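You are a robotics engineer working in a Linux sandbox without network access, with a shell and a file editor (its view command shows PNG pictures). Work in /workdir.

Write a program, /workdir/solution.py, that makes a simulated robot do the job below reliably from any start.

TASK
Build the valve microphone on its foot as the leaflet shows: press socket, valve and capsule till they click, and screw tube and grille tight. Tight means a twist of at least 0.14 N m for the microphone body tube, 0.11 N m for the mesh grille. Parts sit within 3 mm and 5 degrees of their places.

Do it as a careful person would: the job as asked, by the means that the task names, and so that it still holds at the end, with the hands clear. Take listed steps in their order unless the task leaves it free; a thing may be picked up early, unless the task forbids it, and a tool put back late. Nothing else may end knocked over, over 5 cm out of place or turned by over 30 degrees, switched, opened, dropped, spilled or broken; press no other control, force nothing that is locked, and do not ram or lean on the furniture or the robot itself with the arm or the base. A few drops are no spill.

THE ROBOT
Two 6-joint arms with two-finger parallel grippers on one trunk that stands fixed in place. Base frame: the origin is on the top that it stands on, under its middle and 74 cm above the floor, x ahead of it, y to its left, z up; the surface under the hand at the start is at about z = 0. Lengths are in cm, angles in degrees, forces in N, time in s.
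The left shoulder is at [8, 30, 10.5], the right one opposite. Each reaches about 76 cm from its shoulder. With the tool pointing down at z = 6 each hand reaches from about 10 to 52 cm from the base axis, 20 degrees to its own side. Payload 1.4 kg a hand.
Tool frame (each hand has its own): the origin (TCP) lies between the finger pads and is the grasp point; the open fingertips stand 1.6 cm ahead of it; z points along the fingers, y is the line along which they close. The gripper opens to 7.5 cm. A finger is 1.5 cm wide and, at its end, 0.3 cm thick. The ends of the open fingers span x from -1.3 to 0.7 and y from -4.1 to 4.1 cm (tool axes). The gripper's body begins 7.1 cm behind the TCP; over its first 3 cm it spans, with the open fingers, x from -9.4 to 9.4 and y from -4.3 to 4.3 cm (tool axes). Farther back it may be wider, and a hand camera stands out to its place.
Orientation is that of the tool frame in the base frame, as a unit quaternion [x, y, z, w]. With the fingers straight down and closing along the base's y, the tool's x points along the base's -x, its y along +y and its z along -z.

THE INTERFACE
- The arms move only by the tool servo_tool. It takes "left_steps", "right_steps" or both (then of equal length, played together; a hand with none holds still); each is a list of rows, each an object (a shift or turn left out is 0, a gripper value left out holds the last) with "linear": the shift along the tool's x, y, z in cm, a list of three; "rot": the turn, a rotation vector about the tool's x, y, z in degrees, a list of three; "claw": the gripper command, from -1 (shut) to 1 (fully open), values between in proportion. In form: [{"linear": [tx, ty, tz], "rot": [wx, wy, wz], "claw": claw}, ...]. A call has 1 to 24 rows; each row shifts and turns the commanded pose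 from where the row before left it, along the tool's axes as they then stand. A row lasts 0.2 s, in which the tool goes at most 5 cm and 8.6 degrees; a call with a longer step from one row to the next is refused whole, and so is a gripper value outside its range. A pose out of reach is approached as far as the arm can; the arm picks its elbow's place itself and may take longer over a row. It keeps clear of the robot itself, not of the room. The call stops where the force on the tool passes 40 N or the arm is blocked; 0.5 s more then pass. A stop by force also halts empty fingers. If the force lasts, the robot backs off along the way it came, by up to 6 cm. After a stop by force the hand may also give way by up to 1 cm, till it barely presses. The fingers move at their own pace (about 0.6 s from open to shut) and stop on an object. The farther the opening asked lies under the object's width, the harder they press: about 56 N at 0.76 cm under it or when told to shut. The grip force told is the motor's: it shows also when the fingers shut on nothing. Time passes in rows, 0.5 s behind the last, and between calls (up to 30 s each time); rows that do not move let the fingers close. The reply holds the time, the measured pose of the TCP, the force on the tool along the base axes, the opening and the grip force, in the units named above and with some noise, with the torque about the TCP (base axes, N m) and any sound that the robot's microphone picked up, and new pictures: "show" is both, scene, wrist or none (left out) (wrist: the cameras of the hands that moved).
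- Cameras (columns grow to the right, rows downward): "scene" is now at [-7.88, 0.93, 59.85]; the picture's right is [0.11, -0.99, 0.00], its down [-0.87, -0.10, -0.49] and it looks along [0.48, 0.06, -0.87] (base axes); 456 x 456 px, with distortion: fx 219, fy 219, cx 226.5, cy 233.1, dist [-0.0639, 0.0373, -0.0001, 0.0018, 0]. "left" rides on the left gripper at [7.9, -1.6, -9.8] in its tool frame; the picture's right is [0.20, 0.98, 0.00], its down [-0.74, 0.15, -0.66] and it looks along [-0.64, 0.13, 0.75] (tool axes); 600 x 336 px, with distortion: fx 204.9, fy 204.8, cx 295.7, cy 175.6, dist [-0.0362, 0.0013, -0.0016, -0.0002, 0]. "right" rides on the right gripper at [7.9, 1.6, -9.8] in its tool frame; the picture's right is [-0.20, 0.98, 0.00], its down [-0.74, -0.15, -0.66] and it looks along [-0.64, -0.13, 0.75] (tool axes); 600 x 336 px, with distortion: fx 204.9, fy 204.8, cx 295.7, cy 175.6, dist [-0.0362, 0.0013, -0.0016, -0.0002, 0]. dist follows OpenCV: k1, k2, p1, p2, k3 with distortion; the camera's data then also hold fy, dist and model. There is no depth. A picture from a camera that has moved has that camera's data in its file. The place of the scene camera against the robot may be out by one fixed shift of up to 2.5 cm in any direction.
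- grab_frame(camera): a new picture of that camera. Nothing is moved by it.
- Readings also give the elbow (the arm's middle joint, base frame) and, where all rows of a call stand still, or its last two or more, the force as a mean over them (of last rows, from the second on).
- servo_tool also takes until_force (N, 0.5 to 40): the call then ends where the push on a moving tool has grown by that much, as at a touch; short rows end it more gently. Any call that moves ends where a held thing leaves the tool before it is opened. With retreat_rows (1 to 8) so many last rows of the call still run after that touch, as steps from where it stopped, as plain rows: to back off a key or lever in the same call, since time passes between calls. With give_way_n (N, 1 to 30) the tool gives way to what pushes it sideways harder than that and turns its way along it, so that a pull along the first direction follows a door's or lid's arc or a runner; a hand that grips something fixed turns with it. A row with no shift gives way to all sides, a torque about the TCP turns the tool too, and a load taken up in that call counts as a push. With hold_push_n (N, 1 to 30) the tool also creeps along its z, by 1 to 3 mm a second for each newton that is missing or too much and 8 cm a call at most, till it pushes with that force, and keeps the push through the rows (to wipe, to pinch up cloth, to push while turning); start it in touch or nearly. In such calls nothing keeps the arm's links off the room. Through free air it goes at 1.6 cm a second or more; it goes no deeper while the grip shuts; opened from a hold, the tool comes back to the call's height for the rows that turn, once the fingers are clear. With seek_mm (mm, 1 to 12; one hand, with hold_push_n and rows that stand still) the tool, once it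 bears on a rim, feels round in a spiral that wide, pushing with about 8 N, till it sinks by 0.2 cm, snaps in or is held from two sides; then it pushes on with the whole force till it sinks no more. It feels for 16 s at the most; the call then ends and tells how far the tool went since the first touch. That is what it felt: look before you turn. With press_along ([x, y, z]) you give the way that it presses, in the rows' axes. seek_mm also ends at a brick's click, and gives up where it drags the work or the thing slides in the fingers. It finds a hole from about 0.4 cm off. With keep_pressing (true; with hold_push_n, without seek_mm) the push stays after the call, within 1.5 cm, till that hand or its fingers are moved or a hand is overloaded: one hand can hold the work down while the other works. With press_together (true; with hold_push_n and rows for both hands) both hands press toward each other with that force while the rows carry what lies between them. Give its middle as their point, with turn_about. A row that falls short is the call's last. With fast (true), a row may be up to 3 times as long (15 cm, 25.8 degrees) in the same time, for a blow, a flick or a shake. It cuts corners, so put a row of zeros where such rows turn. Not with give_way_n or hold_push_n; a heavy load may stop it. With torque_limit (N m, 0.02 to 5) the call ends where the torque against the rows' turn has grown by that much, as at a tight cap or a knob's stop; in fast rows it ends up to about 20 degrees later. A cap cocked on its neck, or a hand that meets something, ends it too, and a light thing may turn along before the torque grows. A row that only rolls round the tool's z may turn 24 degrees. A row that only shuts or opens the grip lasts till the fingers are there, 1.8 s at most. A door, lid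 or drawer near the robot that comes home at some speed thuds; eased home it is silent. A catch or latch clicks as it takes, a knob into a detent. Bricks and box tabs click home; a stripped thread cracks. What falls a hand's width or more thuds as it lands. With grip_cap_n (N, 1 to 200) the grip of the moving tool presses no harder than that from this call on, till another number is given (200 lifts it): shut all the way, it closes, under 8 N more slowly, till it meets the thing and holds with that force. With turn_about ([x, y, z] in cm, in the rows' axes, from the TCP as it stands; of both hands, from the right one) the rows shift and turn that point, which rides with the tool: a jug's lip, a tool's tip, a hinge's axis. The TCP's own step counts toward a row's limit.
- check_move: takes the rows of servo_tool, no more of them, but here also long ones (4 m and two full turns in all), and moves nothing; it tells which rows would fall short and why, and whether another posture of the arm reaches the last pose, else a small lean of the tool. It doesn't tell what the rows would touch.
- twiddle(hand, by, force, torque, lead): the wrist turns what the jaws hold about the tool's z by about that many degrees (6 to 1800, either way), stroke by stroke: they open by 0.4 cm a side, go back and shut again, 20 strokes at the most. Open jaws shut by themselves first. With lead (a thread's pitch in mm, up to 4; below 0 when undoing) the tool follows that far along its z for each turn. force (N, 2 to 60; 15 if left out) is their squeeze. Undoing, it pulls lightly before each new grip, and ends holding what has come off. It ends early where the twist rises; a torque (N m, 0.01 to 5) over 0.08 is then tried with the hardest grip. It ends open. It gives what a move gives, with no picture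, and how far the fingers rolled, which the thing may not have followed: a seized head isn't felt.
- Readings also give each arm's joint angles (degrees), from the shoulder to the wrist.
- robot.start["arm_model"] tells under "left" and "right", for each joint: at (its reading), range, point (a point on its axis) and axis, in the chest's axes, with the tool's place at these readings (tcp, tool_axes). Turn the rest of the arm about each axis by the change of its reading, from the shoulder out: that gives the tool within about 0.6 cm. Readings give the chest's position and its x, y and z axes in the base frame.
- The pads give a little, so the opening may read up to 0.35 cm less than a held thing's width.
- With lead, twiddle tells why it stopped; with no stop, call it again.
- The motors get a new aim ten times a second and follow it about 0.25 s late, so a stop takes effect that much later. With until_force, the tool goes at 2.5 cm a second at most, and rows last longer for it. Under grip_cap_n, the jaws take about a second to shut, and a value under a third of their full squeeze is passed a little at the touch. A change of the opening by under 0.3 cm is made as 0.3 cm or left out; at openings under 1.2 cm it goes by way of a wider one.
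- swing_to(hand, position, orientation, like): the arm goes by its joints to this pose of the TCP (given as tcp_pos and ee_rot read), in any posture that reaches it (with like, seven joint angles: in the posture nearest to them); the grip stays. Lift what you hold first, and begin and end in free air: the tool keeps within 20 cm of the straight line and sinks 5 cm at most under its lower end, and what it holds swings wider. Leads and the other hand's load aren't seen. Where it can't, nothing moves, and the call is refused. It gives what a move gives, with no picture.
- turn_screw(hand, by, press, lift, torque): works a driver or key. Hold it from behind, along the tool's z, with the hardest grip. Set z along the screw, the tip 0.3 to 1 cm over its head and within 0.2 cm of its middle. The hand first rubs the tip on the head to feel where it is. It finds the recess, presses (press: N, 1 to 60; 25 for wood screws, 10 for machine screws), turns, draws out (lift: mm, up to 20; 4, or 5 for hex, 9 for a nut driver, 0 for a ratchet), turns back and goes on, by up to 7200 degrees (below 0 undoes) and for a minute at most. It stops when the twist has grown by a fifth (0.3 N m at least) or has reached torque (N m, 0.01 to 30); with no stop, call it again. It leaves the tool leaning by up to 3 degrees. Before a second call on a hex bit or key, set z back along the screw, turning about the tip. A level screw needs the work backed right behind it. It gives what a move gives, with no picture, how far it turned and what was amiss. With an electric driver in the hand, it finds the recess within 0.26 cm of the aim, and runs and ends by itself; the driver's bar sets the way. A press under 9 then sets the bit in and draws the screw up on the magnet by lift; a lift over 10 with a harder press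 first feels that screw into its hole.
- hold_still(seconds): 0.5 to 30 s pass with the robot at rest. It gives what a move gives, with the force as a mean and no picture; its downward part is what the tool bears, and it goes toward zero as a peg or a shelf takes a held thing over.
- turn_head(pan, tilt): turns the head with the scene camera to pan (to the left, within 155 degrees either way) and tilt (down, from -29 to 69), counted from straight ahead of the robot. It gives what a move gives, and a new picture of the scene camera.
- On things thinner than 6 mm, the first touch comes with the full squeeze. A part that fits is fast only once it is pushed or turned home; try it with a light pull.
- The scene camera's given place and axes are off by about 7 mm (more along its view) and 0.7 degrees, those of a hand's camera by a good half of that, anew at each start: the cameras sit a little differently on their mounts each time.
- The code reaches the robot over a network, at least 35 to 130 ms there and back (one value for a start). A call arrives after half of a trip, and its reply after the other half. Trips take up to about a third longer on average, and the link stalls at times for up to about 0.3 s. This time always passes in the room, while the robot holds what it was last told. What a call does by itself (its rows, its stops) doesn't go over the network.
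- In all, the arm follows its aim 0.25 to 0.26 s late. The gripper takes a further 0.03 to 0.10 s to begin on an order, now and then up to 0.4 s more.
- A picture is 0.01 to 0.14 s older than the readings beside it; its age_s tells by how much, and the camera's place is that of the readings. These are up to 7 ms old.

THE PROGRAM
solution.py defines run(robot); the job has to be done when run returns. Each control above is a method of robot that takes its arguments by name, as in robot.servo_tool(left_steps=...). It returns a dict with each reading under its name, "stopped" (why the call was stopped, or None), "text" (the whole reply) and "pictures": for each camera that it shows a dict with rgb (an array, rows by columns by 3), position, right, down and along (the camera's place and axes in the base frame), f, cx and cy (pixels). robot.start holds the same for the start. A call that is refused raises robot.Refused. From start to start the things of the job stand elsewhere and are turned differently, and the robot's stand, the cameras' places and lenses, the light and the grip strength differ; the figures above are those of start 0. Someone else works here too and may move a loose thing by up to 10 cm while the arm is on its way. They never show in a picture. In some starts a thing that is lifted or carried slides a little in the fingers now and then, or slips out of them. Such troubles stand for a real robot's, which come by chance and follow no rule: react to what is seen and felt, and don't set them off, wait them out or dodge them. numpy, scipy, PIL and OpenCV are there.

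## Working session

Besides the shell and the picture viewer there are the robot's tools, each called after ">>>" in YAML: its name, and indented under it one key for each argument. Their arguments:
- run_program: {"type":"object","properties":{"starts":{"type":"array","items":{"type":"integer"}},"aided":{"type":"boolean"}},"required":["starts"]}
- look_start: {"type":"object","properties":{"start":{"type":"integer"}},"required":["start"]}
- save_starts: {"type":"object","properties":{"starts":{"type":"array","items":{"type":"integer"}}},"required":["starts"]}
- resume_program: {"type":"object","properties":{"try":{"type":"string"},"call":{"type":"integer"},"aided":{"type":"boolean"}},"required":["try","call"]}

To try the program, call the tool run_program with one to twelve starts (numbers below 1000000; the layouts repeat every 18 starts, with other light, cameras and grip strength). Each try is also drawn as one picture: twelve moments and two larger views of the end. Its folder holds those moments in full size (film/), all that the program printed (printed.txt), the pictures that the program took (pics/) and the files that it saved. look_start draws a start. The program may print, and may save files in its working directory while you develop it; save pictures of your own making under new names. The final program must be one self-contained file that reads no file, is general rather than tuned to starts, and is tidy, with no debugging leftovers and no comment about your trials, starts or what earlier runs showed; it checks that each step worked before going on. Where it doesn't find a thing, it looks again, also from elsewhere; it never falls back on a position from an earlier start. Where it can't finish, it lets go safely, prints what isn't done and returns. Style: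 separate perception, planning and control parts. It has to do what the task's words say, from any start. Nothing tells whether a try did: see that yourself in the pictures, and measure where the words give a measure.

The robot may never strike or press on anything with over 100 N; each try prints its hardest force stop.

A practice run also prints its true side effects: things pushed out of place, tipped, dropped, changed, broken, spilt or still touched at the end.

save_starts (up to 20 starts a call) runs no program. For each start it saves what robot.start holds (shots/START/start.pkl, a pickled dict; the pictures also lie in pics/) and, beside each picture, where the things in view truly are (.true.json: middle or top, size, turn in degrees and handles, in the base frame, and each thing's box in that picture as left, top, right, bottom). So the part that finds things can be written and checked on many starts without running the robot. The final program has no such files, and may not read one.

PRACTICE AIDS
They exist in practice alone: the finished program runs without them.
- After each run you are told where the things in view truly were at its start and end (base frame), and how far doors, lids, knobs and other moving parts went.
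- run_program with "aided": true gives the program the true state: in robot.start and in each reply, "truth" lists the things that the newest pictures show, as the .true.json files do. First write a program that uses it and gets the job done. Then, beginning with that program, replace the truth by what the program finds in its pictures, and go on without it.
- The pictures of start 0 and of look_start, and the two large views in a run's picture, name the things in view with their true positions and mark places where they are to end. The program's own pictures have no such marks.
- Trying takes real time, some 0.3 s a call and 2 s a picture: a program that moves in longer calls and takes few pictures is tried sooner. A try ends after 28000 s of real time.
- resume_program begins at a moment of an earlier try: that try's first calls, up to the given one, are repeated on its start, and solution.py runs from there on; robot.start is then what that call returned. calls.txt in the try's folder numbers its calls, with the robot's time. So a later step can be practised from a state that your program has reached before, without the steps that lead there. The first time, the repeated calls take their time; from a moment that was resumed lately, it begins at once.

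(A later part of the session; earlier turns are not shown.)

```bash
cd /workdir && cat dev/src/h_job.py
```

```text
# ======================================================================================================
# Control: moving about and looking
# ======================================================================================================

GAP = 0.3


class Mover:
    """Moves the hands through the scene, and keeps the scene up to date by looking."""

    def __init__(self, robot):
        self.body = Body(robot)
        self.hands = self.body.hands
        self.scene = Scene(self.hands)
        self.rng = np.random.default_rng(0)

    def room(self, hand, **options):
        load = self.scene.load_of(hand)
        return Room(self.scene, hand, hand.width, load and load_points(load), **options)

    def over_foot(self, part):
        """Whether the part is in line with the foot, and no higher than where it arrives."""
        if not self.scene.foot.known:
            return False
        offset, height, tilt = self.scene.on_foot(part)
        return offset < 1.0 and tilt < 12 and height < max(part.fit.mouths) + ARRIVAL + 1

    def on_axis(self, part):
        """Whether the part stands true on the foot's axis, or is too far on to be anywhere else."""
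        offset, height, tilt = self.scene.on_foot(part)
        return self.over_foot(part) and (offset < 0.45 and tilt < 7 or height < min(part.fit.mouths) - 2)

    def in_line(self, part):
        """Whether a held part is over the foot, and the arm can lead it up and down the axis from how it stands."""
        hand, heights = part.bearer, (part.fit.seat, max(part.fit.mouths) + 2 * GAP)
        tools = [aligned(hand.T, part.local, apply(self.scene.foot.T, Z * height), Z) for height in heights]
        return self.over_foot(part) and hand.arm.inverse(tools, hand.posture)[1].min() > 0

    def withdraw(self, hand, height=0):
        """Takes the hand, with what it holds, into free air."""
        load = self.scene.load_of(hand)
        if load and self.over_foot(load):
            with contextlib.suppress(Trouble):
                hand.glide(shifted(hand.T, Z * (max(load.fit.mouths) + ARRIVAL - self.scene.on_foot(load).height)), 0.5)
        hand.glide(hand.T @ self.room(hand).way_out(hand.posture, height), 0.5, tries=1)

    def go(self, hand, posture, high=False):
        """Takes a free way to the posture; if high, one that passes over the parts wherever they may be."""
        hand.watching = False
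        self.withdraw(hand, KIT_HEIGHT * high)
        way = self.room(hand, high=high).route(hand.posture, posture, self.rng)
        if way is None:
            raise Trouble(f"the {hand.name} arm finds no free way")
        hand.travel(way)

    def park(self, hand):
        if np.abs(hand.posture - PARKED).max() > 3:
            self.go(hand, PARKED, high=True)

    def hover(self, part, place, height, tolerance, **options):
        """Brings a held part in line with the place, so high above it."""
        hand = part.bearer
        hand.glide(aligned(hand.T, part.local, place[:3, 3] + Z * height, place[:3, 2]), tolerance, **options)

    def check_hold(self, hand):
        load = self.scene.load_of(hand)
        if load and hand.width < load.fit.width - 0.9:
            load.lose()
            raise Trouble(f"the {load.name} has slipped out of the fingers")

    def look(self, hand, closely=None):
        """Looks with the hand's camera, and the other's if it watches. A change that bears on the step ends it."""
        shots = self.body.shoot(hand, *[hand.other] * hand.other.watching)
        self.check_hold(hand)
        for part in self.scene.look(shots, closely):
            place = part.middle if part.known else part.last_seen
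            if not part.held and (part in (closely, self.scene.foot) or norm(place - hand.T[:3, 3]) < 20):
                raise Trouble(f"the {part.name} is not where it was")

    def watch(self, part):
        """Brings the free hand to watch from the side how a held part goes on, if it can get there."""
        hand = part.bearer.other
        posture = None if hand.watching else view_from_beside(self.scene, part, self.rng)
        if posture is not None:
            with contextlib.suppress(Trouble):
                self.go(hand, posture, high=True)
                hand.watching = True

    def view_spots(self, hands, spots, wanted):
        """Takes the picture that shows most of the wanted spots, and marks these as less wanted."""
        options = [(hand, *view_from_above(self.scene, hand, spots, wanted, self.rng)) for hand in hands]
        hand, posture, shown = max(options, key=lambda option: option[2] @ wanted)
        if posture is None:
            raise Trouble("no hand can be brought to look")
        self.park(hand.other)
        self.go(hand, posture, high=True)
        wanted *= 1 - 0.8 * shown
        return self.body.shoot(hand)

    def survey(self):
        """Finds the board, learns the errors of the arms and cameras, and finds the parts."""
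        scene = self.scene
        shots = self.body.shoot() + self.body.shoot(*self.hands)
        if not scene.find_board(shots[0]):
            raise Trouble("the kit board is not to be seen")
        for hand in self.hands:
            hand.travel([hand.posture, RAISED])
        spots = apply(scene.board, [(x, y, 2.5) for x in range(-18, 13, 2) for y in range(-34, 35, 2)])
        wanted = np.ones(len(spots))
        for hand, _ in itertools.product(self.hands, range(3)):
            shots += self.view_spots([hand], spots, wanted)
        self.park(self.hands[-1])
        shots += self.body.shoot()
        scene.calibrate(shots)
        scene.seek([scene.canvas_of(shot) for shot in shots])

    def inspect(self, part):
        """Looks at a part from one more place."""
        spots = part.middle + self.rng.normal(size=(8, 3)) * [3, 3, 0]
        self.scene.look(self.view_spots(self.hands, spots, np.ones(len(spots))), closely=part)

    def find(self, part):
        """Looks for a lost part from the head and from several places, first where it was last seen."""
        scene, canvases = self.scene, []
        spots = apply(scene.board, [(x, y, 2.5) for x in range(-28, 15, 2) for y in range(-50, 41, 2)])
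        spots = spots[scene.on_table(spots)]
        wanted = np.exp(-0.5 * (norm((spots - part.last_seen)[:, :2]) / 7) ** 2) + 0.02
        free = [hand for hand in self.hands if not scene.load_of(hand)]
        for attempt in range(int(part is not scene.foot), 10):
            scene.look(self.view_spots(free, spots, wanted) if attempt % 4 else self.body.shoot())
            canvases += scene.canvases
            scene.seek(canvases[-4:])
            if part.known:
                return
        part.given_up = True
        raise Trouble(f"the {part.name} cannot be found")


# ======================================================================================================
# Control: taking parts and putting them on
# ======================================================================================================

SOFT_SQUEEZE = 0.4
TURNING_GRIP = 20
LET_GO = np.array([0.1, 0.1, 0.2, 2, 2, 0])


class Fitter(Mover):
    """The steps of the work. Each one ends in Trouble if it does not work out."""

    def __init__(self, robot):
        super().__init__(robot)
        self.planner = Planner(self.scene, self.rng)

    def close_in(self, hold):
        """Brings the fingers to a hold, in stages, looking at the part anew at each."""
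        if hold is None:
            raise Trouble("no hand can reach the part")
        hand, part = hold.hand, hold.part
        self.planner.misses[part, hand] += 1
        self.park(hand.other)
        self.withdraw(hand)
        hand.set_opening(hold.opening)
        out = self.room(hand).way_out(hold.posture)
        self.go(hand, hand.arm.inverse(hand.arm.forward(hold.posture) @ out, hold.posture)[0][0])
        self.look(hand, closely=part)
        for share in (1, 0.35, 0):
            tool = part.T @ inv(hold.grasp)
            target = nudged(tool, share * difference(tool @ out, tool))
            if self.room(hand, leave_out=[part]).clearance(hand.postures_for(target))[0] < -0.05:
                raise Trouble(f"there is no room to get at the {part.name}")
            hand.glide(target, 0.1 + 0.2 * share)
            self.look(hand)
        hand.glide(part.T @ inv(hold.grasp), 0.15)

    def grip(self, hand, part, force):
        if force:
            hand.shut(force)
        else:
            hand.set_opening(part.fit.width - SOFT_SQUEEZE)
        if not -0.6 < hand.width - part.fit.width < 0.3:
            raise Trouble(f"the fingers have not closed on the {part.name} as they should")
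        self.planner.misses[part, hand] = 0

    def take(self, hold):
        hand, part = hold.hand, hold.part
        self.close_in(hold)
        self.grip(hand, part, part.fit.grip)
        part.put(centred(part, inv(hand.T) @ part.T), hand, IN_HAND)
        hand.glide(shifted(hand.T, Z * LIFT), 0.5, tries=2)
        self.look(hand, closely=part)

    def carry(self, part, goal):
        hand = part.bearer
        score, posture = self.planner.arrival(part, hand, part.local, goal)
        if score == -np.inf:
            raise Trouble(f"the {part.name} cannot be put down as it is held")
        self.park(hand.other)
        self.go(hand, posture)

    def new_clicks(self):
        """How many more parts have been heard to click home than are noted as done."""
        return self.body.clicks - sum(part.done and part.fit.clicks for part in self.scene.parts.values())

    def heed_clicks(self):
        """Notes the next part as home if it has clicked, and the last one as loose if it has popped out again."""
        part = self.scene.next_part()
        done = [other for other in self.scene.parts.values() if other.done]
        if self.new_clicks() > 0 and part and part.fit.clicks and not part.held:
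            self.scene.fix(part)
        elif self.new_clicks() < 0 and done[-1].fit.clicks:
            done[-1].put(done[-1].T, None, LET_GO)
            done[-1].done = False
        elif self.new_clicks() < 0:
            print("A part that is built in was heard to come loose.")
            self.body.clicks += 1

    def let_go(self, hand, part):
        hand.set_opening(opening_for(part, 1.3))
        self.heed_clicks()
        self.withdraw(hand)
        self.look(hand)

    def lay_down(self, part, goal):
        hand = part.bearer
        self.carry(part, goal)
        for height in (1.0, 0.0):
            self.look(hand)
            self.hover(part, goal, height, 0.12)
        part.put(goal, None, np.array([0.4, 0.4, 0.04, 0.4, 0.4, 5 * is_lying(goal)]))
        self.let_go(hand, part)

    def set_down(self, part):
        """Lowers a held part straight down till it meets something, and lets it go there."""
        hand = part.bearer
        postures, reach = hand.arm.inverse([shifted(hand.T, -Z * depth) for depth in np.arange(0, 40, 0.3)], hand.posture)
        free = (reach > 0) & (self.room(hand).clearance(postures) > 0)
        hand.follow(postures[:max(np.argmin(free), 1)])
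        part.put(part.T, None, 3 * LET_GO)
        self.let_go(hand, part)

    def line_up(self, part, mouth, tolerance, offset):
        """Brings the held part just over a mouth, looking and correcting till it would pass in."""
        hand = part.bearer
        for attempt in range(7):
            self.look(hand, closely=None if attempt else part)
            axis, point = shifted(self.scene.foot.T, offset), part.T[:3, 3]
            goal, tilt = axis[:3, 3] + Z * mouth, self.scene.on_foot(part).tilt
            miss, height = norm(hand.miss(point, goal)), point[2] - goal[2]
            if miss < tolerance * (1 + attempt / 4) and GAP / 3 < height < 2 * GAP and tilt < 1.5 + attempt / 3:
                return
            if not 0 < height < 3 * GAP or miss > 0.4 or tilt > 1.5:
                self.hover(part, axis, mouth + 1.3 * GAP, 0.15)
            hand.aim(part.local, goal, GAP, 0.7 * tolerance)
        raise Trouble(f"the {part.name} cannot be lined up")

    def bear_down(self, part, offset, depth, force):
        """Leads the held part so much lower along the foot's axis, leaning on it with the force. Tells how far it went."""
        hand, before = part.bearer, self.scene.on_foot(part).height
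        position = self.scene.foot.T[:3, 3] + offset + Z * (before - depth)
        hand.lean(aligned(hand.T, part.local, position, Z), -Z * force, part.T[:3, 3])
        self.check_hold(hand)
        return before - self.scene.on_foot(part).height

    def check_entered(self, part):
        self.look(part.bearer)
        highest = part.fit.rest + max((min(part.fit.mouths) - part.fit.rest) / 2, 0.1) + 0.1
        if not self.on_axis(part) or self.scene.on_foot(part).height > highest:
            raise Trouble(f"the {part.name} has not gone in")

    def press_till_click(self, forces, press):
        """Presses with one force after another, and with one more after the click, so that the part is fully home."""
        with contextlib.suppress(Stopped):
            for force in forces:
                clicked = self.new_clicks() > 0
                press(force)
                if clicked:
                    return

    def insert(self, part, offset):
        """Lowers the held part onto what is built and presses it if it is to click. Lets go only if it has gone in."""
        hand, fit, scene = part.bearer, part.fit, self.scene
        self.watch(part)
        for mouth, tolerance in fit.mouths.items():
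            if scene.on_foot(part).height > mouth - 0.5 or mouth == min(fit.mouths):
                self.line_up(part, mouth, tolerance, offset)
                hand.drop_by(part.T[:3, 3], scene.on_foot(part).height - mouth + GAP, free=False)
        if scene.on_foot(part).height > fit.rest + 1.5:
            self.hover(part, shifted(scene.foot.T, offset), fit.rest + GAP, 0.15, tries=1, free=False)
        while scene.on_foot(part).height > fit.rest + 0.05:
            if self.bear_down(part, offset, min(scene.on_foot(part).height - fit.rest, 0.5), 3) < 0.1:
                break
        hand.relax(2 * fit.clicks)
        self.check_entered(part)
        if fit.clicks:
            self.press_till_click(np.linspace(8, fit.press, 8), lambda force: self.bear_down(part, offset, 0, force))
            hand.relax(4)
            hand.relax()
            if self.new_clicks() <= 0:
                self.check_entered(part)
        part.put(part.T, None, LET_GO)
        part.sense = 0.0
        self.let_go(hand, part)

    def press_home(self, part):
        """Presses a part that stands loose in its place with the fingertips."""
        hold = self.planner.push(part)
        self.close_in(hold)
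        hand, start = hold.hand, hold.hand.T
        tips = apply(hold.grasp, Z * (part.fit.crown[0] + 0.6))
        travel = 0.6 + self.scene.on_foot(part).height - part.fit.seat

        def press(force):
            depth = min(start[2, 3] - hand.T[2, 3] + 0.5, travel)
            hand.lean(shifted(start, -Z * depth), -Z * force, apply(hand.T, tips))

        self.press_till_click(np.r_[[3] * int(travel / 0.4 + 1), np.linspace(6, part.fit.press + 5, 8)], press)
        hand.relax()
        hand.glide(start, 0.3, tries=2)
        part.put(pose(part.T[:3, 3] - Z * (travel - 0.6) / 2), None, 1.5 * LET_GO)
        self.heed_clicks()
        self.withdraw(hand)
        self.look(hand, closely=part)

    def twist(self, hand, axis, turn, limit, free_torques):
        """Turns what the fingers hold about the upright axis, in steps, till the torque has grown by the limit."""
        start, done, extra = hand.T, 0, 0
        while done < turn and extra < limit:
            step = min(4 if extra > 0.08 else 8, turn - done)
            targets = [turned_about(start, axis, -Z * angle) for angle in done + step * np.array([0.5, 1])]
            hand.follow(hand.postures_for(targets), free=False)
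            done, extra = done + step, hand.torque[2] - np.median(free_torques)
            if extra < 0.1 or len(free_torques) < 10:
                free_torques.append(hand.torque[2])
        hand.relax()
        return done, extra >= limit

    def screw(self, part):
        """Screws a part down stroke by stroke, till two strokes in a row find it tight at its seat."""
        hold, turn = self.planner.stroke(part)
        self.close_in(hold)
        hand, total, tight, free_torques = hold.hand, 0, 0, [0.1]
        while tight < 2:
            if total > 1900:
                raise Trouble(f"the {part.name} does not come tight")
            self.grip(hand, part, TURNING_GRIP + max(total - 1200, 0) / 40)
            done, resisted = self.twist(hand, part.middle, turn, part.fit.twist + 0.12, free_torques)
            total, tight = total + done, (tight + 1) * resisted
            hand.set_opening(hold.opening)
            angles = np.linspace(0, done, int(done / 6) + 2)[1:]
            hand.follow(hand.postures_for([turned_about(hand.T, part.middle, Z * angle) for angle in angles]))
            part.put(part.T, None, LET_GO / 2)
            self.look(hand)
            hand.glide(part.T @ inv(hold.grasp), 0.1)
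        if self.scene.on_foot(part).height > part.fit.seat + 0.25:
            raise Trouble(f"the {part.name} binds before it is home")


# ======================================================================================================
# The job
# ======================================================================================================

MOST_STEPS = 30
SURE_SENSE = 2.5


class Job(Fitter):
    """Decides the next step from what is known, so that it can go on from wherever a mishap has left things."""

    def __init__(self, robot):
        super().__init__(robot)
        self.tried = {part: collections.Counter() for part in self.scene.parts.values()}

    def build(self):
        for part in iter(self.scene.next_part, None):
            tried = self.tried[part]
            tried["steps"] += 1
            if tried["steps"] > MOST_STEPS:
                raise Trouble(f"the {part.name} would not go on")
            self.planner.chance = 0.02 * tried["troubles"]
            try:
                self.advance(part, tried)
            except Trouble as trouble:
                if not tried[str(trouble)]:
                    print(f"While fitting the {part.name}: {trouble}.")
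                tried.update(["troubles", str(trouble)])
                self.recover()
            self.heed_clicks()

    def advance(self, part, tried):
        """Takes one step toward getting the part home."""
        scene, fit = self.scene, part.fit
        load = next((other for other in scene.parts.values() if other.held), None)
        lost = [other for other in scene.lost() if other in (part, scene.foot) or not (load or other.given_up)]
        if lost:
            return self.find(lost[0])
        if part.name == "valve" and not load and part.sense < SURE_SENSE and tried["looks"] < 3 + 2 * tried["insertions"]:
            tried["looks"] += 1
            return self.inspect(part)
        if load is part and tried["insertions"] >= 4 * (tried["new holds"] + 1):
            tried["new holds"] += 1
            return self.transfer(self.planner.stow(part))
        if load is part and self.in_line(part):
            offset = 0.1 * np.sqrt(max(tried["insertions"] - 1, 0)) * heading(137.5 * tried["insertions"])
            tried["insertions"] += 1
            return self.insert(part, offset)
        if not load and self.on_axis(part):
            _, height, tilt = scene.on_foot(part)
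            if fit.twist and height < fit.rest + 0.2:
                self.screw(part)
                return scene.fix(part)
            if not (fit.twist or fit.clicks) and height < fit.seat + 0.2 and tilt < 2.2 + 0.6 * tried["presses"]:
                return scene.fix(part)
            if fit.press and height < min(fit.mouths) + 0.1 and tried["presses"] < tried["insertions"] + 1:
                tried["presses"] += 1
                return self.press_home(part)
        return self.transfer(self.planner.stow(load, part) if load and load is not part else self.planner.fetch(part))

    def transfer(self, plan):
        if plan is None:
            raise Trouble("no hand can take it to its place")
        part = plan.hold.part
        if not part.held:
            self.take(plan.hold)
        if plan.goal is not None:
            self.lay_down(part, plan.goal)
        elif not self.in_line(part):
            self.carry(part, None)

    def recover(self):
        """Takes the strain out of the arms and opens the fingers that hold nothing that they should."""
        for hand in self.hands:
            with contextlib.suppress(Trouble):
                self.check_hold(hand)
            if hand.squeeze > 4 and not self.scene.load_of(hand):
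                with contextlib.suppress(Trouble):
                    hand.relax()
                hand.set_opening(hand.width + 1.4)

    def finish(self):
        """Lays down whatever is still held, in a free place if it can, and takes the hands clear."""
        for hand, attempt in itertools.product(self.hands, range(5)):
            with contextlib.suppress(Trouble):
                self.recover()
                load = self.scene.load_of(hand)
                if load and attempt < 3:
                    self.transfer(self.planner.stow(load))
                elif load:
                    self.set_down(load)
                self.park(hand)


def run(robot):
    job = Job(robot)
    try:
        job.survey()
        job.build()
    except Trouble as trouble:
        left = ", ".join(name for name in FITS if not job.scene.parts[name].done)
        print(f"Stopped: {trouble}. Not done: {left}.")
    job.finish()
```

```bash
cd /workdir && cat dev/src/g_hand.py
```

```text
# ======================================================================================================
# Control: the two hands
# ======================================================================================================

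REST = {"linear": [0, 0, 0]}
STIFFNESS = np.array([80.0, 80, 80, 10, 10, 10])
SHOULDER = 1
MOST_ROWS = 23


class Trouble(Exception):
    """A step did not work out."""


class Stopped(Trouble):
    """The robot has ended a move early."""


class Body:
    """The robot, its latest reply, and how many parts it has heard click home and not come out again."""

    def __init__(self, robot):
        self.robot, self.reply, self.clicks = robot, robot.start, 0
        self.left, self.right = self.hands = [Hand(self, name) for name in ("left", "right")]
        self.left.other, self.right.other = self.right, self.left

    def call(self, control, **arguments):
        try:
            self.reply = getattr(self.robot, control)(**arguments)
        except self.robot.Refused as refusal:
            raise Trouble(f"the robot refused a call: {refusal}")
        heard = " ".join(line for line in self.reply["text"].splitlines() if line.startswith("heard"))
        self.clicks += heard.count("snap") + heard.count("click") - heard.count("pop")
        for hand in self.hands:
            hand.read(self.reply)
        return self.reply

    def shoot(self, *hands):
        """Shots from the cameras of these hands, or else from the head's."""
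        still = {hand.name + "_steps": [REST] for hand in hands or [self.left]}
        pictures = self.call("servo_tool", show="wrist" if hands else "scene", **still)["pictures"]
        return [Shot(hand, pictures[hand.name if hand else "scene"], self.hands) for hand in hands or [None]]


class Lag:
    """How far each joint stays behind its command: a sag, and friction against the way it last turned."""

    def __init__(self):
        self.values = np.column_stack([np.zeros(6), [0.4, 0.8, 0.75, 0.55, 0.55, 0.6]])
        self.covariance = np.tile(np.diag([0.3, 0.1]) ** 2, (6, 1, 1))

    def expected(self, ways):
        return self.values[:, 0] + ways * self.values[:, 1]

    def doubt(self, sag):
        self.covariance[:, 0, 0] += np.square(sag)

    def learn(self, ways, lags):
        """Takes in the lags of the joints that have turned; a way of 0 says that one has not."""
        rows = np.column_stack([np.abs(ways), ways])
        spread = np.einsum("jab,jb->ja", self.covariance, rows)
        gains = spread / ((spread * rows).sum(1, keepdims=True) + 0.16 ** 2)
        self.values += gains * (lags - self.expected(ways))[:, None]
        self.covariance -= gains[:, :, None] * spread[:, None, :]


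class Hand:
    """Moves one arm. It keeps track of its command, of the joints' lag and of where they stand in their play."""

    def __init__(self, body, name):
        start = body.robot.start
        self.body, self.name, self.other = body, name, None
        self.arm, self.motors = (Arm(start["arm_model"][name], np.array(start["chest position"])) for _ in range(2))
        self.q, self.play, self.lag = None, np.zeros(6), Lag()
        self.read(start)
        self.command, self.adrift, self.watching = self.q, np.zeros(6, bool), False
        self.mount = inv(self.motors.forward(self.q)) @ camera_pose(start["pictures"][name])

    def read(self, reply):
        told = pose(reply[self.name + "_tcp_pos"], Rotation.from_quat(reply[self.name + "_ee_rot"]).as_matrix())
        angles = np.array(reply[self.name + "_joint angles"])[self.arm.real]
        tools, J = self.motors.jacobians(angles)
        weighted = J[0].T * [25, 25, 25, 0.5, 0.5, 0.5]
        q = angles + np.linalg.solve(weighted @ J[0] + np.eye(6), weighted @ difference(told, tools[0]))
        if self.q is not None:
            self.play = np.clip(self.play + q - self.q, -BACKLASH, BACKLASH)
        self.q, self.width = q, reply[self.name + "_width"]
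        self.squeeze, self.torque = reply[self.name + "_finger_force"], np.array(reply[self.name + "_torque"])

    @property
    def posture(self):
        return self.q - self.play

    @property
    def T(self):
        return self.arm.forward(self.posture)

    def servo(self, rows, **options):
        """Plays the rows and tells what cut them short, if anything did. The command is then left where the arm is."""
        reply = self.body.call("servo_tool", **{self.name + "_steps": rows}, **options)
        hitch = reply["stopped"] or ("kept from a pose" if "out of reach" in reply["text"] else None)
        if hitch:
            self.command, self.adrift = self.q + self.lag.expected(0), np.ones(6, bool)
        return hitch

    def send(self, aims):
        """Sends the command through these joint angles, in as many rows as that takes, and lets the arm settle."""
        way, tools = [self.command], self.motors.forward(np.vstack([self.command, aims]))
        for aim, step in zip(aims, map(difference, tools[1:], tools)):
            way += list(np.linspace(way[-1], aim, int(max(norm(step[:3]) / 4.5, norm(step[3:]) / 7.5)) + 2)[1:])
        tools = self.motors.forward(np.array(way))
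        steps = np.linalg.inv(tools[:-1]) @ tools[1:]
        rows = [{"linear": step[:3, 3].tolist(), "rot": rotvec(step[:3, :3]).tolist()} for step in steps]
        for first in range(0, len(rows), MOST_ROWS):
            hitch = self.servo(rows[first:first + MOST_ROWS] + [REST])
            if hitch:
                raise Stopped(f"the {self.name} arm was {hitch}")
            self.command = way[min(first + MOST_ROWS, len(rows))]

    def follow(self, postures, free=True):
        """Runs through the postures, each joint led by its lag and play.

        In free air the joints that turn show their lag, or after a stop where the command has been left.
        """
        aims, reached, ways, before = [self.command], self.posture, np.zeros(6), self.q
        for posture in postures:
            turning = np.abs(posture - reached) > 0.1
            ways, reached = np.where(turning, np.sign(posture - reached), ways), np.where(turning, posture, reached)
            aims.append(np.where(turning, posture + ways * BACKLASH + self.lag.expected(ways), aims[-1]))
        self.send(aims[1:])
        self.lag.doubt(0.03 + min(0.006 * np.abs(self.q - before).sum(), 0.4))
        ways *= free * (np.abs(self.q - before) > 0.1)
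        self.command = np.where(self.adrift & (ways != 0), self.q + self.lag.expected(ways), self.command)
        self.adrift &= ways == 0
        self.lag.learn(ways, self.command - self.q)

    def travel(self, way):
        """Goes along straight lines between postures, easing into and out of each."""
        for start, end in zip(way, way[1:]):
            tools = self.arm.forward(np.linspace(start, end, 9))
            turn = sum(norm(difference(b, a)[3:]) for a, b in zip(tools, tools[1:]))
            length = norm(np.diff(tools[:, :3, 3], axis=0)).sum()
            count = int(max(length / 2.4, turn / 4.8, np.abs(end - start).max() / 5)) + 4
            pace = np.cumsum(np.minimum(np.minimum(np.arange(count) + 1, count - np.arange(count)), 3))
            self.follow(start + (end - start) * pace[:, None] / pace[-1])

    def postures_for(self, targets):
        postures, reach = self.arm.inverse(targets, self.posture)
        if reach.min() < -0.5:
            raise Trouble(f"the {self.name} hand cannot reach")
        return postures

    def glide(self, target, tolerance=0.15, tries=4, free=True):
        """Moves the tool straight to the target and corrects until its fingertips are within the tolerance."""
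        for _ in range(tries):
            T = self.T
            twist = difference(target, T)
            if norm(twist[:3]) + 0.04 * norm(twist[3:]) < tolerance:
                break
            count = int(max(norm(twist[:3]) / 0.6, norm(twist[3:]) / 2.5)) + 1
            self.follow(self.postures_for([nudged(T, twist * (k + 1) / count) for k in range(count)]), free)

    def _rates(self, point):
        """How a point that rides with the tool moves, and the tool turns, for a degree of each joint."""
        tools, J = self.arm.jacobians(self.posture)
        return J[0, :3] + np.cross(np.radians(J[0, 3:].T), point - tools[0, :3, 3]).T, J[0, 3:]

    def drop_by(self, point, depth, free=True):
        """Lowers a point that rides with the tool by the shoulder alone, so that the other joints stay where they stick."""
        turn = -depth / self._rates(point)[0][2, SHOULDER]
        self.follow(self.posture + np.outer([0.5, 1], np.eye(6)[SHOULDER] * turn), free)

    def miss(self, point, goal):
        """How far the point would pass beside the goal, were it lowered by the shoulder alone."""
        fall = self._rates(point)[0][:, SHOULDER]
        return (goal - point - fall * (goal - point)[2] / fall[2])[:2]

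    def aim(self, held, goal, gap, tolerance):
        """Brings the underside of a held part the gap above the goal, on the way that drop_by takes to it.

        A joint that slips lands a little at random, so few are turned at a time, till the result is good.
        """
        for attempt in range(12):
            part = self.T @ held
            point, (moves, turns) = part[:3, 3], self._rates(part[:3, 3])
            miss, height = self.miss(point, goal), point[2] - goal[2]
            if norm(miss) < tolerance * (1 + attempt / 12) and gap / 2 < height < 2 * gap:
                return
            sideways = moves[:2] - np.outer(moves[:2, SHOULDER], moves[2] / moves[2, SHOULDER])
            tilts = turns[:2] - np.outer(turns[:2, SHOULDER], moves[2] / moves[2, SHOULDER])
            effect, wanted = np.vstack([sideways, 0.035 * tilts]), np.r_[miss, 0.035 * turn_between(part[:3, 2], Z)[:2]]
            options = []
            for joints in itertools.chain(*(itertools.combinations((0, 2, 3, 4, 5), count) for count in (1, 2))):
                steps = np.zeros(6)
                steps[list(joints)] = np.linalg.lstsq(effect[:, joints], wanted, rcond=None)[0].clip(-3, 3)
                scatter = sum(((0.13 + BACKLASH[joint] / 3) * norm(sideways[:, joint])) ** 2 for joint in joints)
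                options.append((norm(wanted - effect @ steps) ** 2 + scatter / 3, steps))
            steps = min(options, key=lambda option: option[0])[1] * (norm(miss) >= tolerance)
            rise = gap - height - moves[2] @ steps
            steps[SHOULDER] = rise / moves[2, SHOULDER] * (abs(rise) > gap / 3)
            run_up = (np.abs(steps) < 0.35) * np.sign(steps) * 0.45 * np.where(moves[2] * steps > 0, 1, -1)
            run_up[SHOULDER] = 0
            self.follow(self.posture + np.array([steps + run_up] * 2 + [steps] * 2))

    def lean(self, target, force, point):
        """Holds the tool at the target while it presses with the force at the point, by winding up its joints."""
        posture = self.postures_for(target)[0]
        moves, _ = self._rates(point)
        torques = np.degrees(moves).T @ force / 100
        ways = np.tanh(np.degrees(torques / STIFFNESS) + posture - self.posture)
        aim = posture + self.play + self.lag.expected(ways) + np.degrees(torques / STIFFNESS)
        count = int(np.abs(aim - self.command).max() / 2) + 2
        self.send(np.linspace(self.command, aim, count + 1)[1:])

    def relax(self, push=0):
        """Takes the strain out of the joints, all but a downward push, and again if the arm springs back."""
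        for _ in range(3):
            T = self.T
            self.lean(T, -push * Z, T[:3, 3])
            if norm(difference(self.T, T)[:3]) < 0.3:
                return

    def set_opening(self, width):
        """A soft part that gives may end the call before the fingers are there; it is then repeated."""
        for _ in range(3):
            if not self.servo([{"claw": float(np.clip(2 * width / FULL_OPENING - 1, -1, 1))}, REST], grip_cap_n=200):
                return

    def shut(self, force):
        self.servo([{"claw": -1}] + [REST] * 3, grip_cap_n=force)
        self.lag.doubt(np.array([0, 0.2, 0.2, 0.5, 0.4, 0.2]))
```

```bash
cd /workdir && cat dev/src/a0_head.py dev/src/b_things.py dev/src/b_things2.py dev/src/e_find.py
```

```text
"""Builds the valve microphone on its foot."""

import collections
import contextlib
import copy
import itertools

import cv2
import numpy as np
from scipy import ndimage
from scipy.spatial import ConvexHull
from scipy.spatial.transform import Rotation

BOARD_TOP = 1.1
BOARD_HALF = np.array([12.5, 33.0, 0])
FELT_HALF = np.array([12.16, 32.69, 0])
RING_PLACE = np.array([-4.97, 13.02, BOARD_TOP])
TABLE_HALF = np.array([31.0, 57.0])

# In the board's frame: the lettering on the felt, and the spaces left to the leaflet, to other things and to the parts.
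LETTERING = box([-12.2, -8.5, 0], [-10.2, 8.5, 1.2])
LEAFLET = Convex([(x, y, z) for y in (-27, 33) for x, z in ((13.2, 0), (22.8, 27), (60, 27), (60, 0))])
BESIDE_BOARD = box([-13, 34.5, 0], [25, 70, 9])
KIT_HEIGHT = 12
KIT_SPACE = box([-19, -35, 0], [14, 35, KIT_HEIGHT])

RING = Solid((1.0, 0, 0.5, "white"), (1.41, 0, 0.8, "white"), (1.41, 0.5, 1, "white"), (1.0, 0.5, 1, "white"),
             (1.0, 0, 0, None))
SOLIDS = {
    "foot": Solid((0, 0, 0, "iron"), (5.74, 0, 0.6, "iron"), (5.74, 1.12, 0.6, "iron"), (2.33, 1.8, 0.3, "steel"),
                  (2.33, 2.84, 0.5, "steel"), (1.95, 2.84, 0.7, "brass"), (1.95, 4.08, 1, "brass"),
                  (1.43, 4.08, 1, "brass"), (1.43, 3.05, 0.7, "steel"), (0, 3.05, 0, None)),
    "transformer": Solid((0, 0, 0, "can"), (1.28, 0, 0.5, "can"), (1.28, 0.77, 1, "red"), (1.28, 1.97, 1, "can"),
                         (1.28, 2.63, 0.6, "can"), (1.2, 2.79, 0.8, "can"), (0, 2.79, 0, None)),
    "socket": Solid((0, 0, 0, "white"), (1.75, 0, 1, "white"), (1.75, 1.11, 0.6, "white"), (1.3, 1.2, 0.4, "white"),
                    (1.3, 1.76, 1, "white"), (0.85, 1.76, 1, "white"), (0.85, 1.1, 0.3, "white"), (0, 1.1, 0, None)),
    "valve": Solid((0, 0.65, 0, "black"), (1.0, 0.65, 1, "glass"), (1.0, 4.15, 0, "glass"), (0.95, 4.3, 0.5, "mirror"),
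                   (0.8, 4.6, 0, "mirror"), (0.3, 4.87, 0, "mirror"), (0, 4.9, 0, None),
                   inside=Solid((0, 1.13, 0, None), (0.97, 1.13, 0.7, None), (0.59, 1.14, 0.5, None),
                                (0.59, 3.8, 0, None), (0.97, 3.81, 0.7, None), (0, 3.82, 0, None))),
    "tube": Solid((1.37, 9.3, 0, None), (2.18, 9.3, 0, None), (2.18, 0, 0.7, "satin"), (2.35, 0, 1, "satin"),
                  (2.35, 1.21, 1, "band"), (2.35, 1.69, 1, "satin"), (2.35, 9.54, 1, "brass"), (1.97, 9.54, 0.6, "brass"),
                  (1.97, 10.28, 0.8, "brass"), (1.37, 10.28, 1, "brass"), (1.37, 9.3, 0, None)),
    "capsule": Solid((0, 0, 0, "black"), (1.25, 0, 1, "black"), (1.25, 0.87, 0, "brass"), (1.62, 0.87, 1, "brass"),
                     (1.62, 2.12, 0.7, "brass"), (1.56, 2.22, 0.3, "brass"), (1.25, 2.22, 1, "brass"),
                     (0, 2.22, 0, None)),
    "grille": Solid((0, 0, 0, "steel"), (2.34, 0, 0.5, "steel"), (2.33, 1.2, 0.5, "steel"), (2.31, 3.6, 0.6, "steel"),
                    (2.22, 4.0, 0, "steel"), (1.87, 4.45, 0, "steel"), (1.44, 4.68, 0, "steel"), (0, 4.73, 0, None)),
    "foam": Solid((0, 0, 0, "orange"), (2.88, 0, 1, "orange"), (2.88, 4.27, 0, "orange"), (2.26, 5.08, 0, "orange"),
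                  (1.47, 5.43, 0, "orange"), (0, 5.5, 0, None)),
}

# A finger in the tool's axes, y counted outward from its pad: its outline as the hand's camera sees it, and its bulk.
FINGER_OUTLINE = np.array([(0.67, 2.41, -5.29), (0.73, 2.1, -4.61), (0.72, 0.69, -1.18), (0.7, 0.44, 0.3),
                           (0.68, 0.24, 1.53), (0.66, 0, 1.59), (-0.41, 0, 1.65), (-1.21, 0, 0.8), (-1.86, 0, 0),
                           (-2.53, 0, -1), (-3.23, 0, -2), (-4.06, 0, -3.2)])
FINGER_POINTS = np.array([(x, y, z) for z, back, thick in (
    (1.6, -0.5, 0.3), (0.8, -1.25, 0.4), (0, -1.9, 0.5), (-1.2, -2.8, 0.75), (-2.2, -3.6, 1.15), (-3.2, -4.6, 1.55),
    (-4.4, -6.6, 2.1), (-5.4, -9.0, 2.45), (-7.2, -9.4, 2.5))
    for x in np.linspace(back, 0.7, int((0.7 - back) / 1.7) + 2) for y in (0, thick)])
HAND_BALLS = np.array([(x, y, -8.3, 1.4) for x in (-8, -5.6, -3.2, -0.7) for y in (-3, 0, 3)]
                      + [(-4.4, 0, z, 3.1) for z in (-10.5, -13, -15.5, -18)]
                      + [(-8, 0, -11, 1.6), (1, 0, -12, 1.0), (3.5, 0, -12, 1.0), (6, 0, -11.8, 1.2)])
CAMERA_BALL = np.array([8.5, -1.6, -10.5, 2.2])
# How the parts go on, in the leaflet's order. Heights are those of a part's underside over the foot's.
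#   mouths: where it meets what is built, and how closely it has to be aimed there
#   rest, seat: where its own weight takes it, and where it is home
#   hold: where on its axis it is held when it stands and when it lies
#   width, grip: the fingers' opening and force on it; a part with no force is soft and is held by the opening alone
#   press: the most force that it is pressed with; crown: the height and opening at which fingertips can bear on it
#   clicks: whether it clicks home; twist: the torque at which it is tight
Fit = collections.namedtuple("Fit", "mouths rest seat hold width grip press crown clicks twist",
                             defaults=(0, None, False, 0))
FITS = {
    "transformer": Fit({4.08: 0.05}, 3.17, 3.17, (2.15, 1.9), 2.56, 30, 8, (2.79, 1.0)),
    "socket": Fit({5.97: 0.05}, 5.9, 5.24, (1.15, 0.7), 3.5, 50, 26, (1.76, 1.8), clicks=True),
    "valve": Fit({7.0: 0.05}, 6.7, 6.4, (3.2, 2.8), 2.05, 38, 28, (4.8, 0.9), clicks=True),
    "tube": Fit({11.7: 0.4, 7.0: 0.15, 4.08: 0.05}, 3.79, 3.14, (7.5, 5.8), 4.66, 45, twist=0.14),
    "capsule": Fit({13.42: 0.05}, 12.8, 12.7, (2.25, 1.5), 3.26, 200, 28, (2.22, 2.5), clicks=True),
    "grille": Fit({14.95: 0.2, 13.45: 0.05}, 13.35, 12.73, (2.4, 2.2), 4.66, 40, twist=0.11),
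    "foam": Fit({17.45: 0.1}, 13.8, 13.8, (3.5, 3.0), 5.76, 0, 8, (5.5, 1.0)),
}
# ======================================================================================================
# Perception: searching for a part
# ======================================================================================================

TILTS = np.array([along(0 * Z, axis) for axis in [Z, -Z] + [heading(angle) for angle in range(0, 360, 15)]])
IN_HAND = np.array([0.2, 0.03, 0.2, 0.5, 4, 0.5])
ON_FOOT = np.array([0.2, 0.2, 0.3, 4, 4, 0])
PLACES_TRIED = 6


def is_lying(T):
    return bool(abs(T[2, 2]) < 0.6)


class Find(collections.namedtuple("Find", "score colour edges share local doubt")):
    """A pose for a part: how well colours and edges bear it out, and how much of it is in sight."""

    @property
    def sure(self):
        return self.share > 0.2 and self.edges > 0.27 and self.colour > (0.4 if self.edges < 0.42 else 0.1)

    @property
    def likely(self):
        return self.sure or (self.colour > 0.1 and self.edges > 0.35) or (self.colour > 0.6 and self.edges > 0.22)

    @property
    def refuted(self):
        return self.share > 0.3 and (self.edges < 0.14 or (self.colour < -0.05 and self.edges < 0.38))


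def best_of(finds):
    return max(finds, key=lambda find: (find.sure, find.score), default=None)


class Search:
    """Looks for one part in some canvases: first by colour over many poses, then by the edges of the best few."""

    def __init__(self, scene, part, canvases, frame=np.eye(4)):
        self.scene, self.part, self.solid, self.canvases, self.frame = scene, part, part.solid, canvases, frame
        self.half = Z * self.solid.length / 2
        self.extent = max(self.solid.radius, self.half[2]) + 0.5
        self.rng = np.random.default_rng(0)

    def weigh(self, poses, fineness):
        spacing = np.sqrt(self.solid.radius * self.solid.length) / fineness
        poses = self.frame @ poses @ self.part.squash
        return np.array([canvas.weigh(self.part.name, poses, spacing) for canvas in self.canvases])

    def judge(self, local, doubt, edges):
        each = self.weigh(local[None], 6)[..., 0]
        total, share = Weights(*each.sum(0)), (each[:, 2] / each[:, 3].clip(1e-9)).max()
        colour = 0.5 if self.part.held and self.solid.inside else total.evidence / max(total.most, 1e-9)
        T = self.frame @ local
        unusual = 0.5 * (T[2, 2] < -0.6) + 0.2 * (is_lying(T) and self.part.name not in ("tube", "valve"))
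        sight = np.sqrt(total.seen / (2 * self.solid.radius * self.solid.length))
        return Find((3 * colour + 10 * (edges - 0.25) - unusual) * sight, colour, edges, share, local, doubt)

    def fit(self, local, doubt):
        guess = Guess(local, self.part.spread(local, doubt), Guess(self.frame))
        item = Item(self.solid, guess, self.part.squash)
        sightings = [(canvas.view, item, canvas.blockers(self.part.name)) for canvas in self.canvases]
        edges = adjust(sightings, (6, 3, 2, 2))[item][0]
        find = self.judge(guess.local, doubt, edges)
        return find._replace(score=find.score - 0.02 * guess.steps @ guess.steps)

    def _with_twins(self, finds):
        """The best find, after the long parts have also been tried a little farther along and the other way round."""
        best = best_of(finds)
        if best and self.part.name in ("tube", "valve"):
            twins = [best.local @ pose(Z * shift) for shift in (-0.6, 0.6)]
            if not self.part.held:
                twins += [best.local @ pose(Z * (self.solid.length + shift), rot(180 * X)) for shift in (-0.6, 0, 0.6)]
            best = best_of([best] + [self.fit(twin, best.doubt) for twin in twins])
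        return best

    def in_hand(self, local):
        """The best pose between the fingers for a part that may have slid there, most likely downward."""
        down, spread = -self.frame[2, :3] * [1, 0, 1], self.part.spread(local, np.ones(6))
        twists = self.rng.normal(size=(300, 6)) * [0.6, 0, 0.7, 0, 10, 0] @ spread.T
        poses = np.array([nudged(local, twist) for twist in twists])
        ranked = poses[np.argsort(-self.weigh(poses, 4).sum(0)[0])[[0, 1, 4]]]
        slid = [shifted(local, down * slide) for slide in np.arange(0, 2.1, 0.5)]
        return self._with_twins([self.fit(start, IN_HAND) for start in [*slid, *ranked]])

    def at_rest(self, around, within):
        """The best resting pose within so much of a place, or None."""
        spots, finds = self._spots(around, within), []
        if len(spots):
            poses = self._resting(spots)
            scores = np.where(self._free(poses), self.weigh(poses, 1.8).sum(0)[0], -np.inf)
            for share, candidates in self._candidates(poses, scores):
                if share < 0.6 and any(find.sure for find in finds):
                    break
                finds += [self.fit(T, self._doubt(T)) for T in map(self._polished, candidates)]
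        best = self._with_twins(finds)
        return best_of([self.fit(T, ON_FOOT) for T in self.scene.places_on_foot(self.part)] + [best] * bool(best))

    def _spots(self, around, within):
        """The few patches of places whose colour in the canvases speaks most for the part."""
        step = min(self.solid.radius / 2.5, 1.2)
        spots = around * [1, 1, 0] + np.mgrid[-within:within:step, -within:within:step, :1].reshape(3, -1).T
        spots = spots[self.scene.on_table(spots) & (norm((spots - around)[:, :2]) < within)]
        on_board = apply(inv(self.scene.board), spots) + Z
        spots = spots[(LEAFLET.distance(on_board) > 0) & (BESIDE_BOARD.distance(on_board) > -3)]
        votes = []
        for height in (min(self.solid.radius, self.half[2]), self.half[2]):
            points = spots + Z * (self.scene.ground(spots, self.part) + height)[:, None]
            votes.append(sum(canvas.evidence(self.part.name, points, self.solid.colours)[0]
                             * np.minimum(30 / norm(points - canvas.view.eye), 2) for canvas in self.canvases))
        votes, patches = np.max(votes, axis=0), []
        spots = spots[np.argsort(-votes)[:(votes > 0).sum()]]
        while len(spots) and len(patches) < PLACES_TRIED:
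            near = norm(spots - spots[0]) < self.extent
            patches.append(spots[near][:45])
            spots = spots[~near]
        return np.concatenate(patches or [spots])

    def _settled(self, poses, middles):
        """The poses with their middles over these places, let down till they rest on something."""
        rim = np.array([heading(angle) for angle in range(0, 360, 15)])
        hull = [Z * height + rim * radius for radius, low, high in self.solid.bulk for height in (low, high)]
        poses = poses.copy()
        poses[:, :3, 3] = middles - poses[:, :3, :3] @ self.half
        points = carried(poses, np.vstack(hull + [0 * Z]))
        poses[:, 2, 3] += (self.scene.ground(points, self.part) - points[..., 2]).max(1)
        return poses

    def _resting(self, spots):
        """The ways in which the part may rest at these places: standing, lying, or leaning over the board's edge."""
        tilts = {"foot": TILTS[:1], "transformer": np.delete(TILTS, 1, 0)}.get(self.part.name, TILTS)
        poses, middles = [np.tile(tilts, (len(spots), 1, 1))], [np.repeat(spots, len(tilts), 0)]
        on_board = apply(inv(self.scene.board), spots)
        for axis, lean in itertools.product((0, 1), (10, 20)):
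            near = np.abs(np.abs(on_board[:, axis]) - BOARD_HALF[axis]) < self.solid.radius
            outward = np.sign(on_board[near, axis, None]) * self.scene.board[:3, axis]
            poses.append(np.reshape([along(0 * Z, Z + way * np.tan(np.radians(lean))) for way in outward], (-1, 4, 4)))
            middles.append(spots[near])
        return self._settled(np.concatenate(poses), np.concatenate(middles))

    def _free(self, poses):
        middles, free = carried(poses, self.half[None])[:, 0], np.ones(len(poses), bool)
        for other in self.scene.standing():
            if self.part not in (other, other.bearer):
                free &= np.all([cylinder_distance(middles, *cylinder) > 0.1 for cylinder in other.cylinders()], axis=0)
        return free

    def _candidates(self, poses, scores):
        """Place by place: its score as a share of the best, and its best poses that stand, lean or lie either way."""
        middles, axes = carried(poses, self.half[None])[:, 0], poses[:, :3, 2]
        best, up = max(scores.max(), 0), axes[:, 2]
        for _ in range(PLACES_TRIED):
            if scores.max() <= 0.15 * best:
                return
            here = norm(middles - middles[scores.argmax()]) < self.extent
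            lying, good = here & (np.abs(up) < 0.6), scores > 0.4 * scores.max()
            way = axes @ axes[np.where(lying, scores, -np.inf).argmax()]
            kinds = (here & (up > 0.999), here & (up > 0.6) & (up < 0.999), here & (up < -0.6),
                     lying & (way > 0.7), lying & (way < -0.7), lying & (np.abs(way) < 0.7))
            yield scores.max() / best, [poses[kind][scores[kind].argmax()] for kind in kinds if (kind & good).any()]
            scores = np.where(here, -np.inf, scores)

    def _polished(self, T):
        """The best of some resting poses close to this one."""
        for spread in (1.0, 0.4):
            shifts, turns = self.rng.normal(size=(2, 30, 3)) * spread * (np.arange(30)[:, None] > 0)
            poses = np.array([pose(rotation=rot(turn * Z * 7 * is_lying(T))) @ T for turn in turns])
            poses = self._settled(poses, apply(T, self.half) + shifts * min(self.solid.radius / 4, 0.6))
            T = poses[self.weigh(poses, 3).sum(0)[0].argmax()]
        return T

    def _doubt(self, T):
        """How far a resting pose may be off, along and about the scene's axes."""
        rim = apply(T, self.half) + (self.solid.radius + 0.3) * np.array([X, Y, -X, -Y])
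        flat = np.ptp(self.scene.ground(np.vstack([rim, apply(T, [0 * Z, 2 * self.half])]), self.part)) == 0
        tilt = 0.4 if flat else 6
        return np.array([0.4, 0.4, 0.04 if flat else 0.3, tilt, tilt, 8 * is_lying(T)])
```

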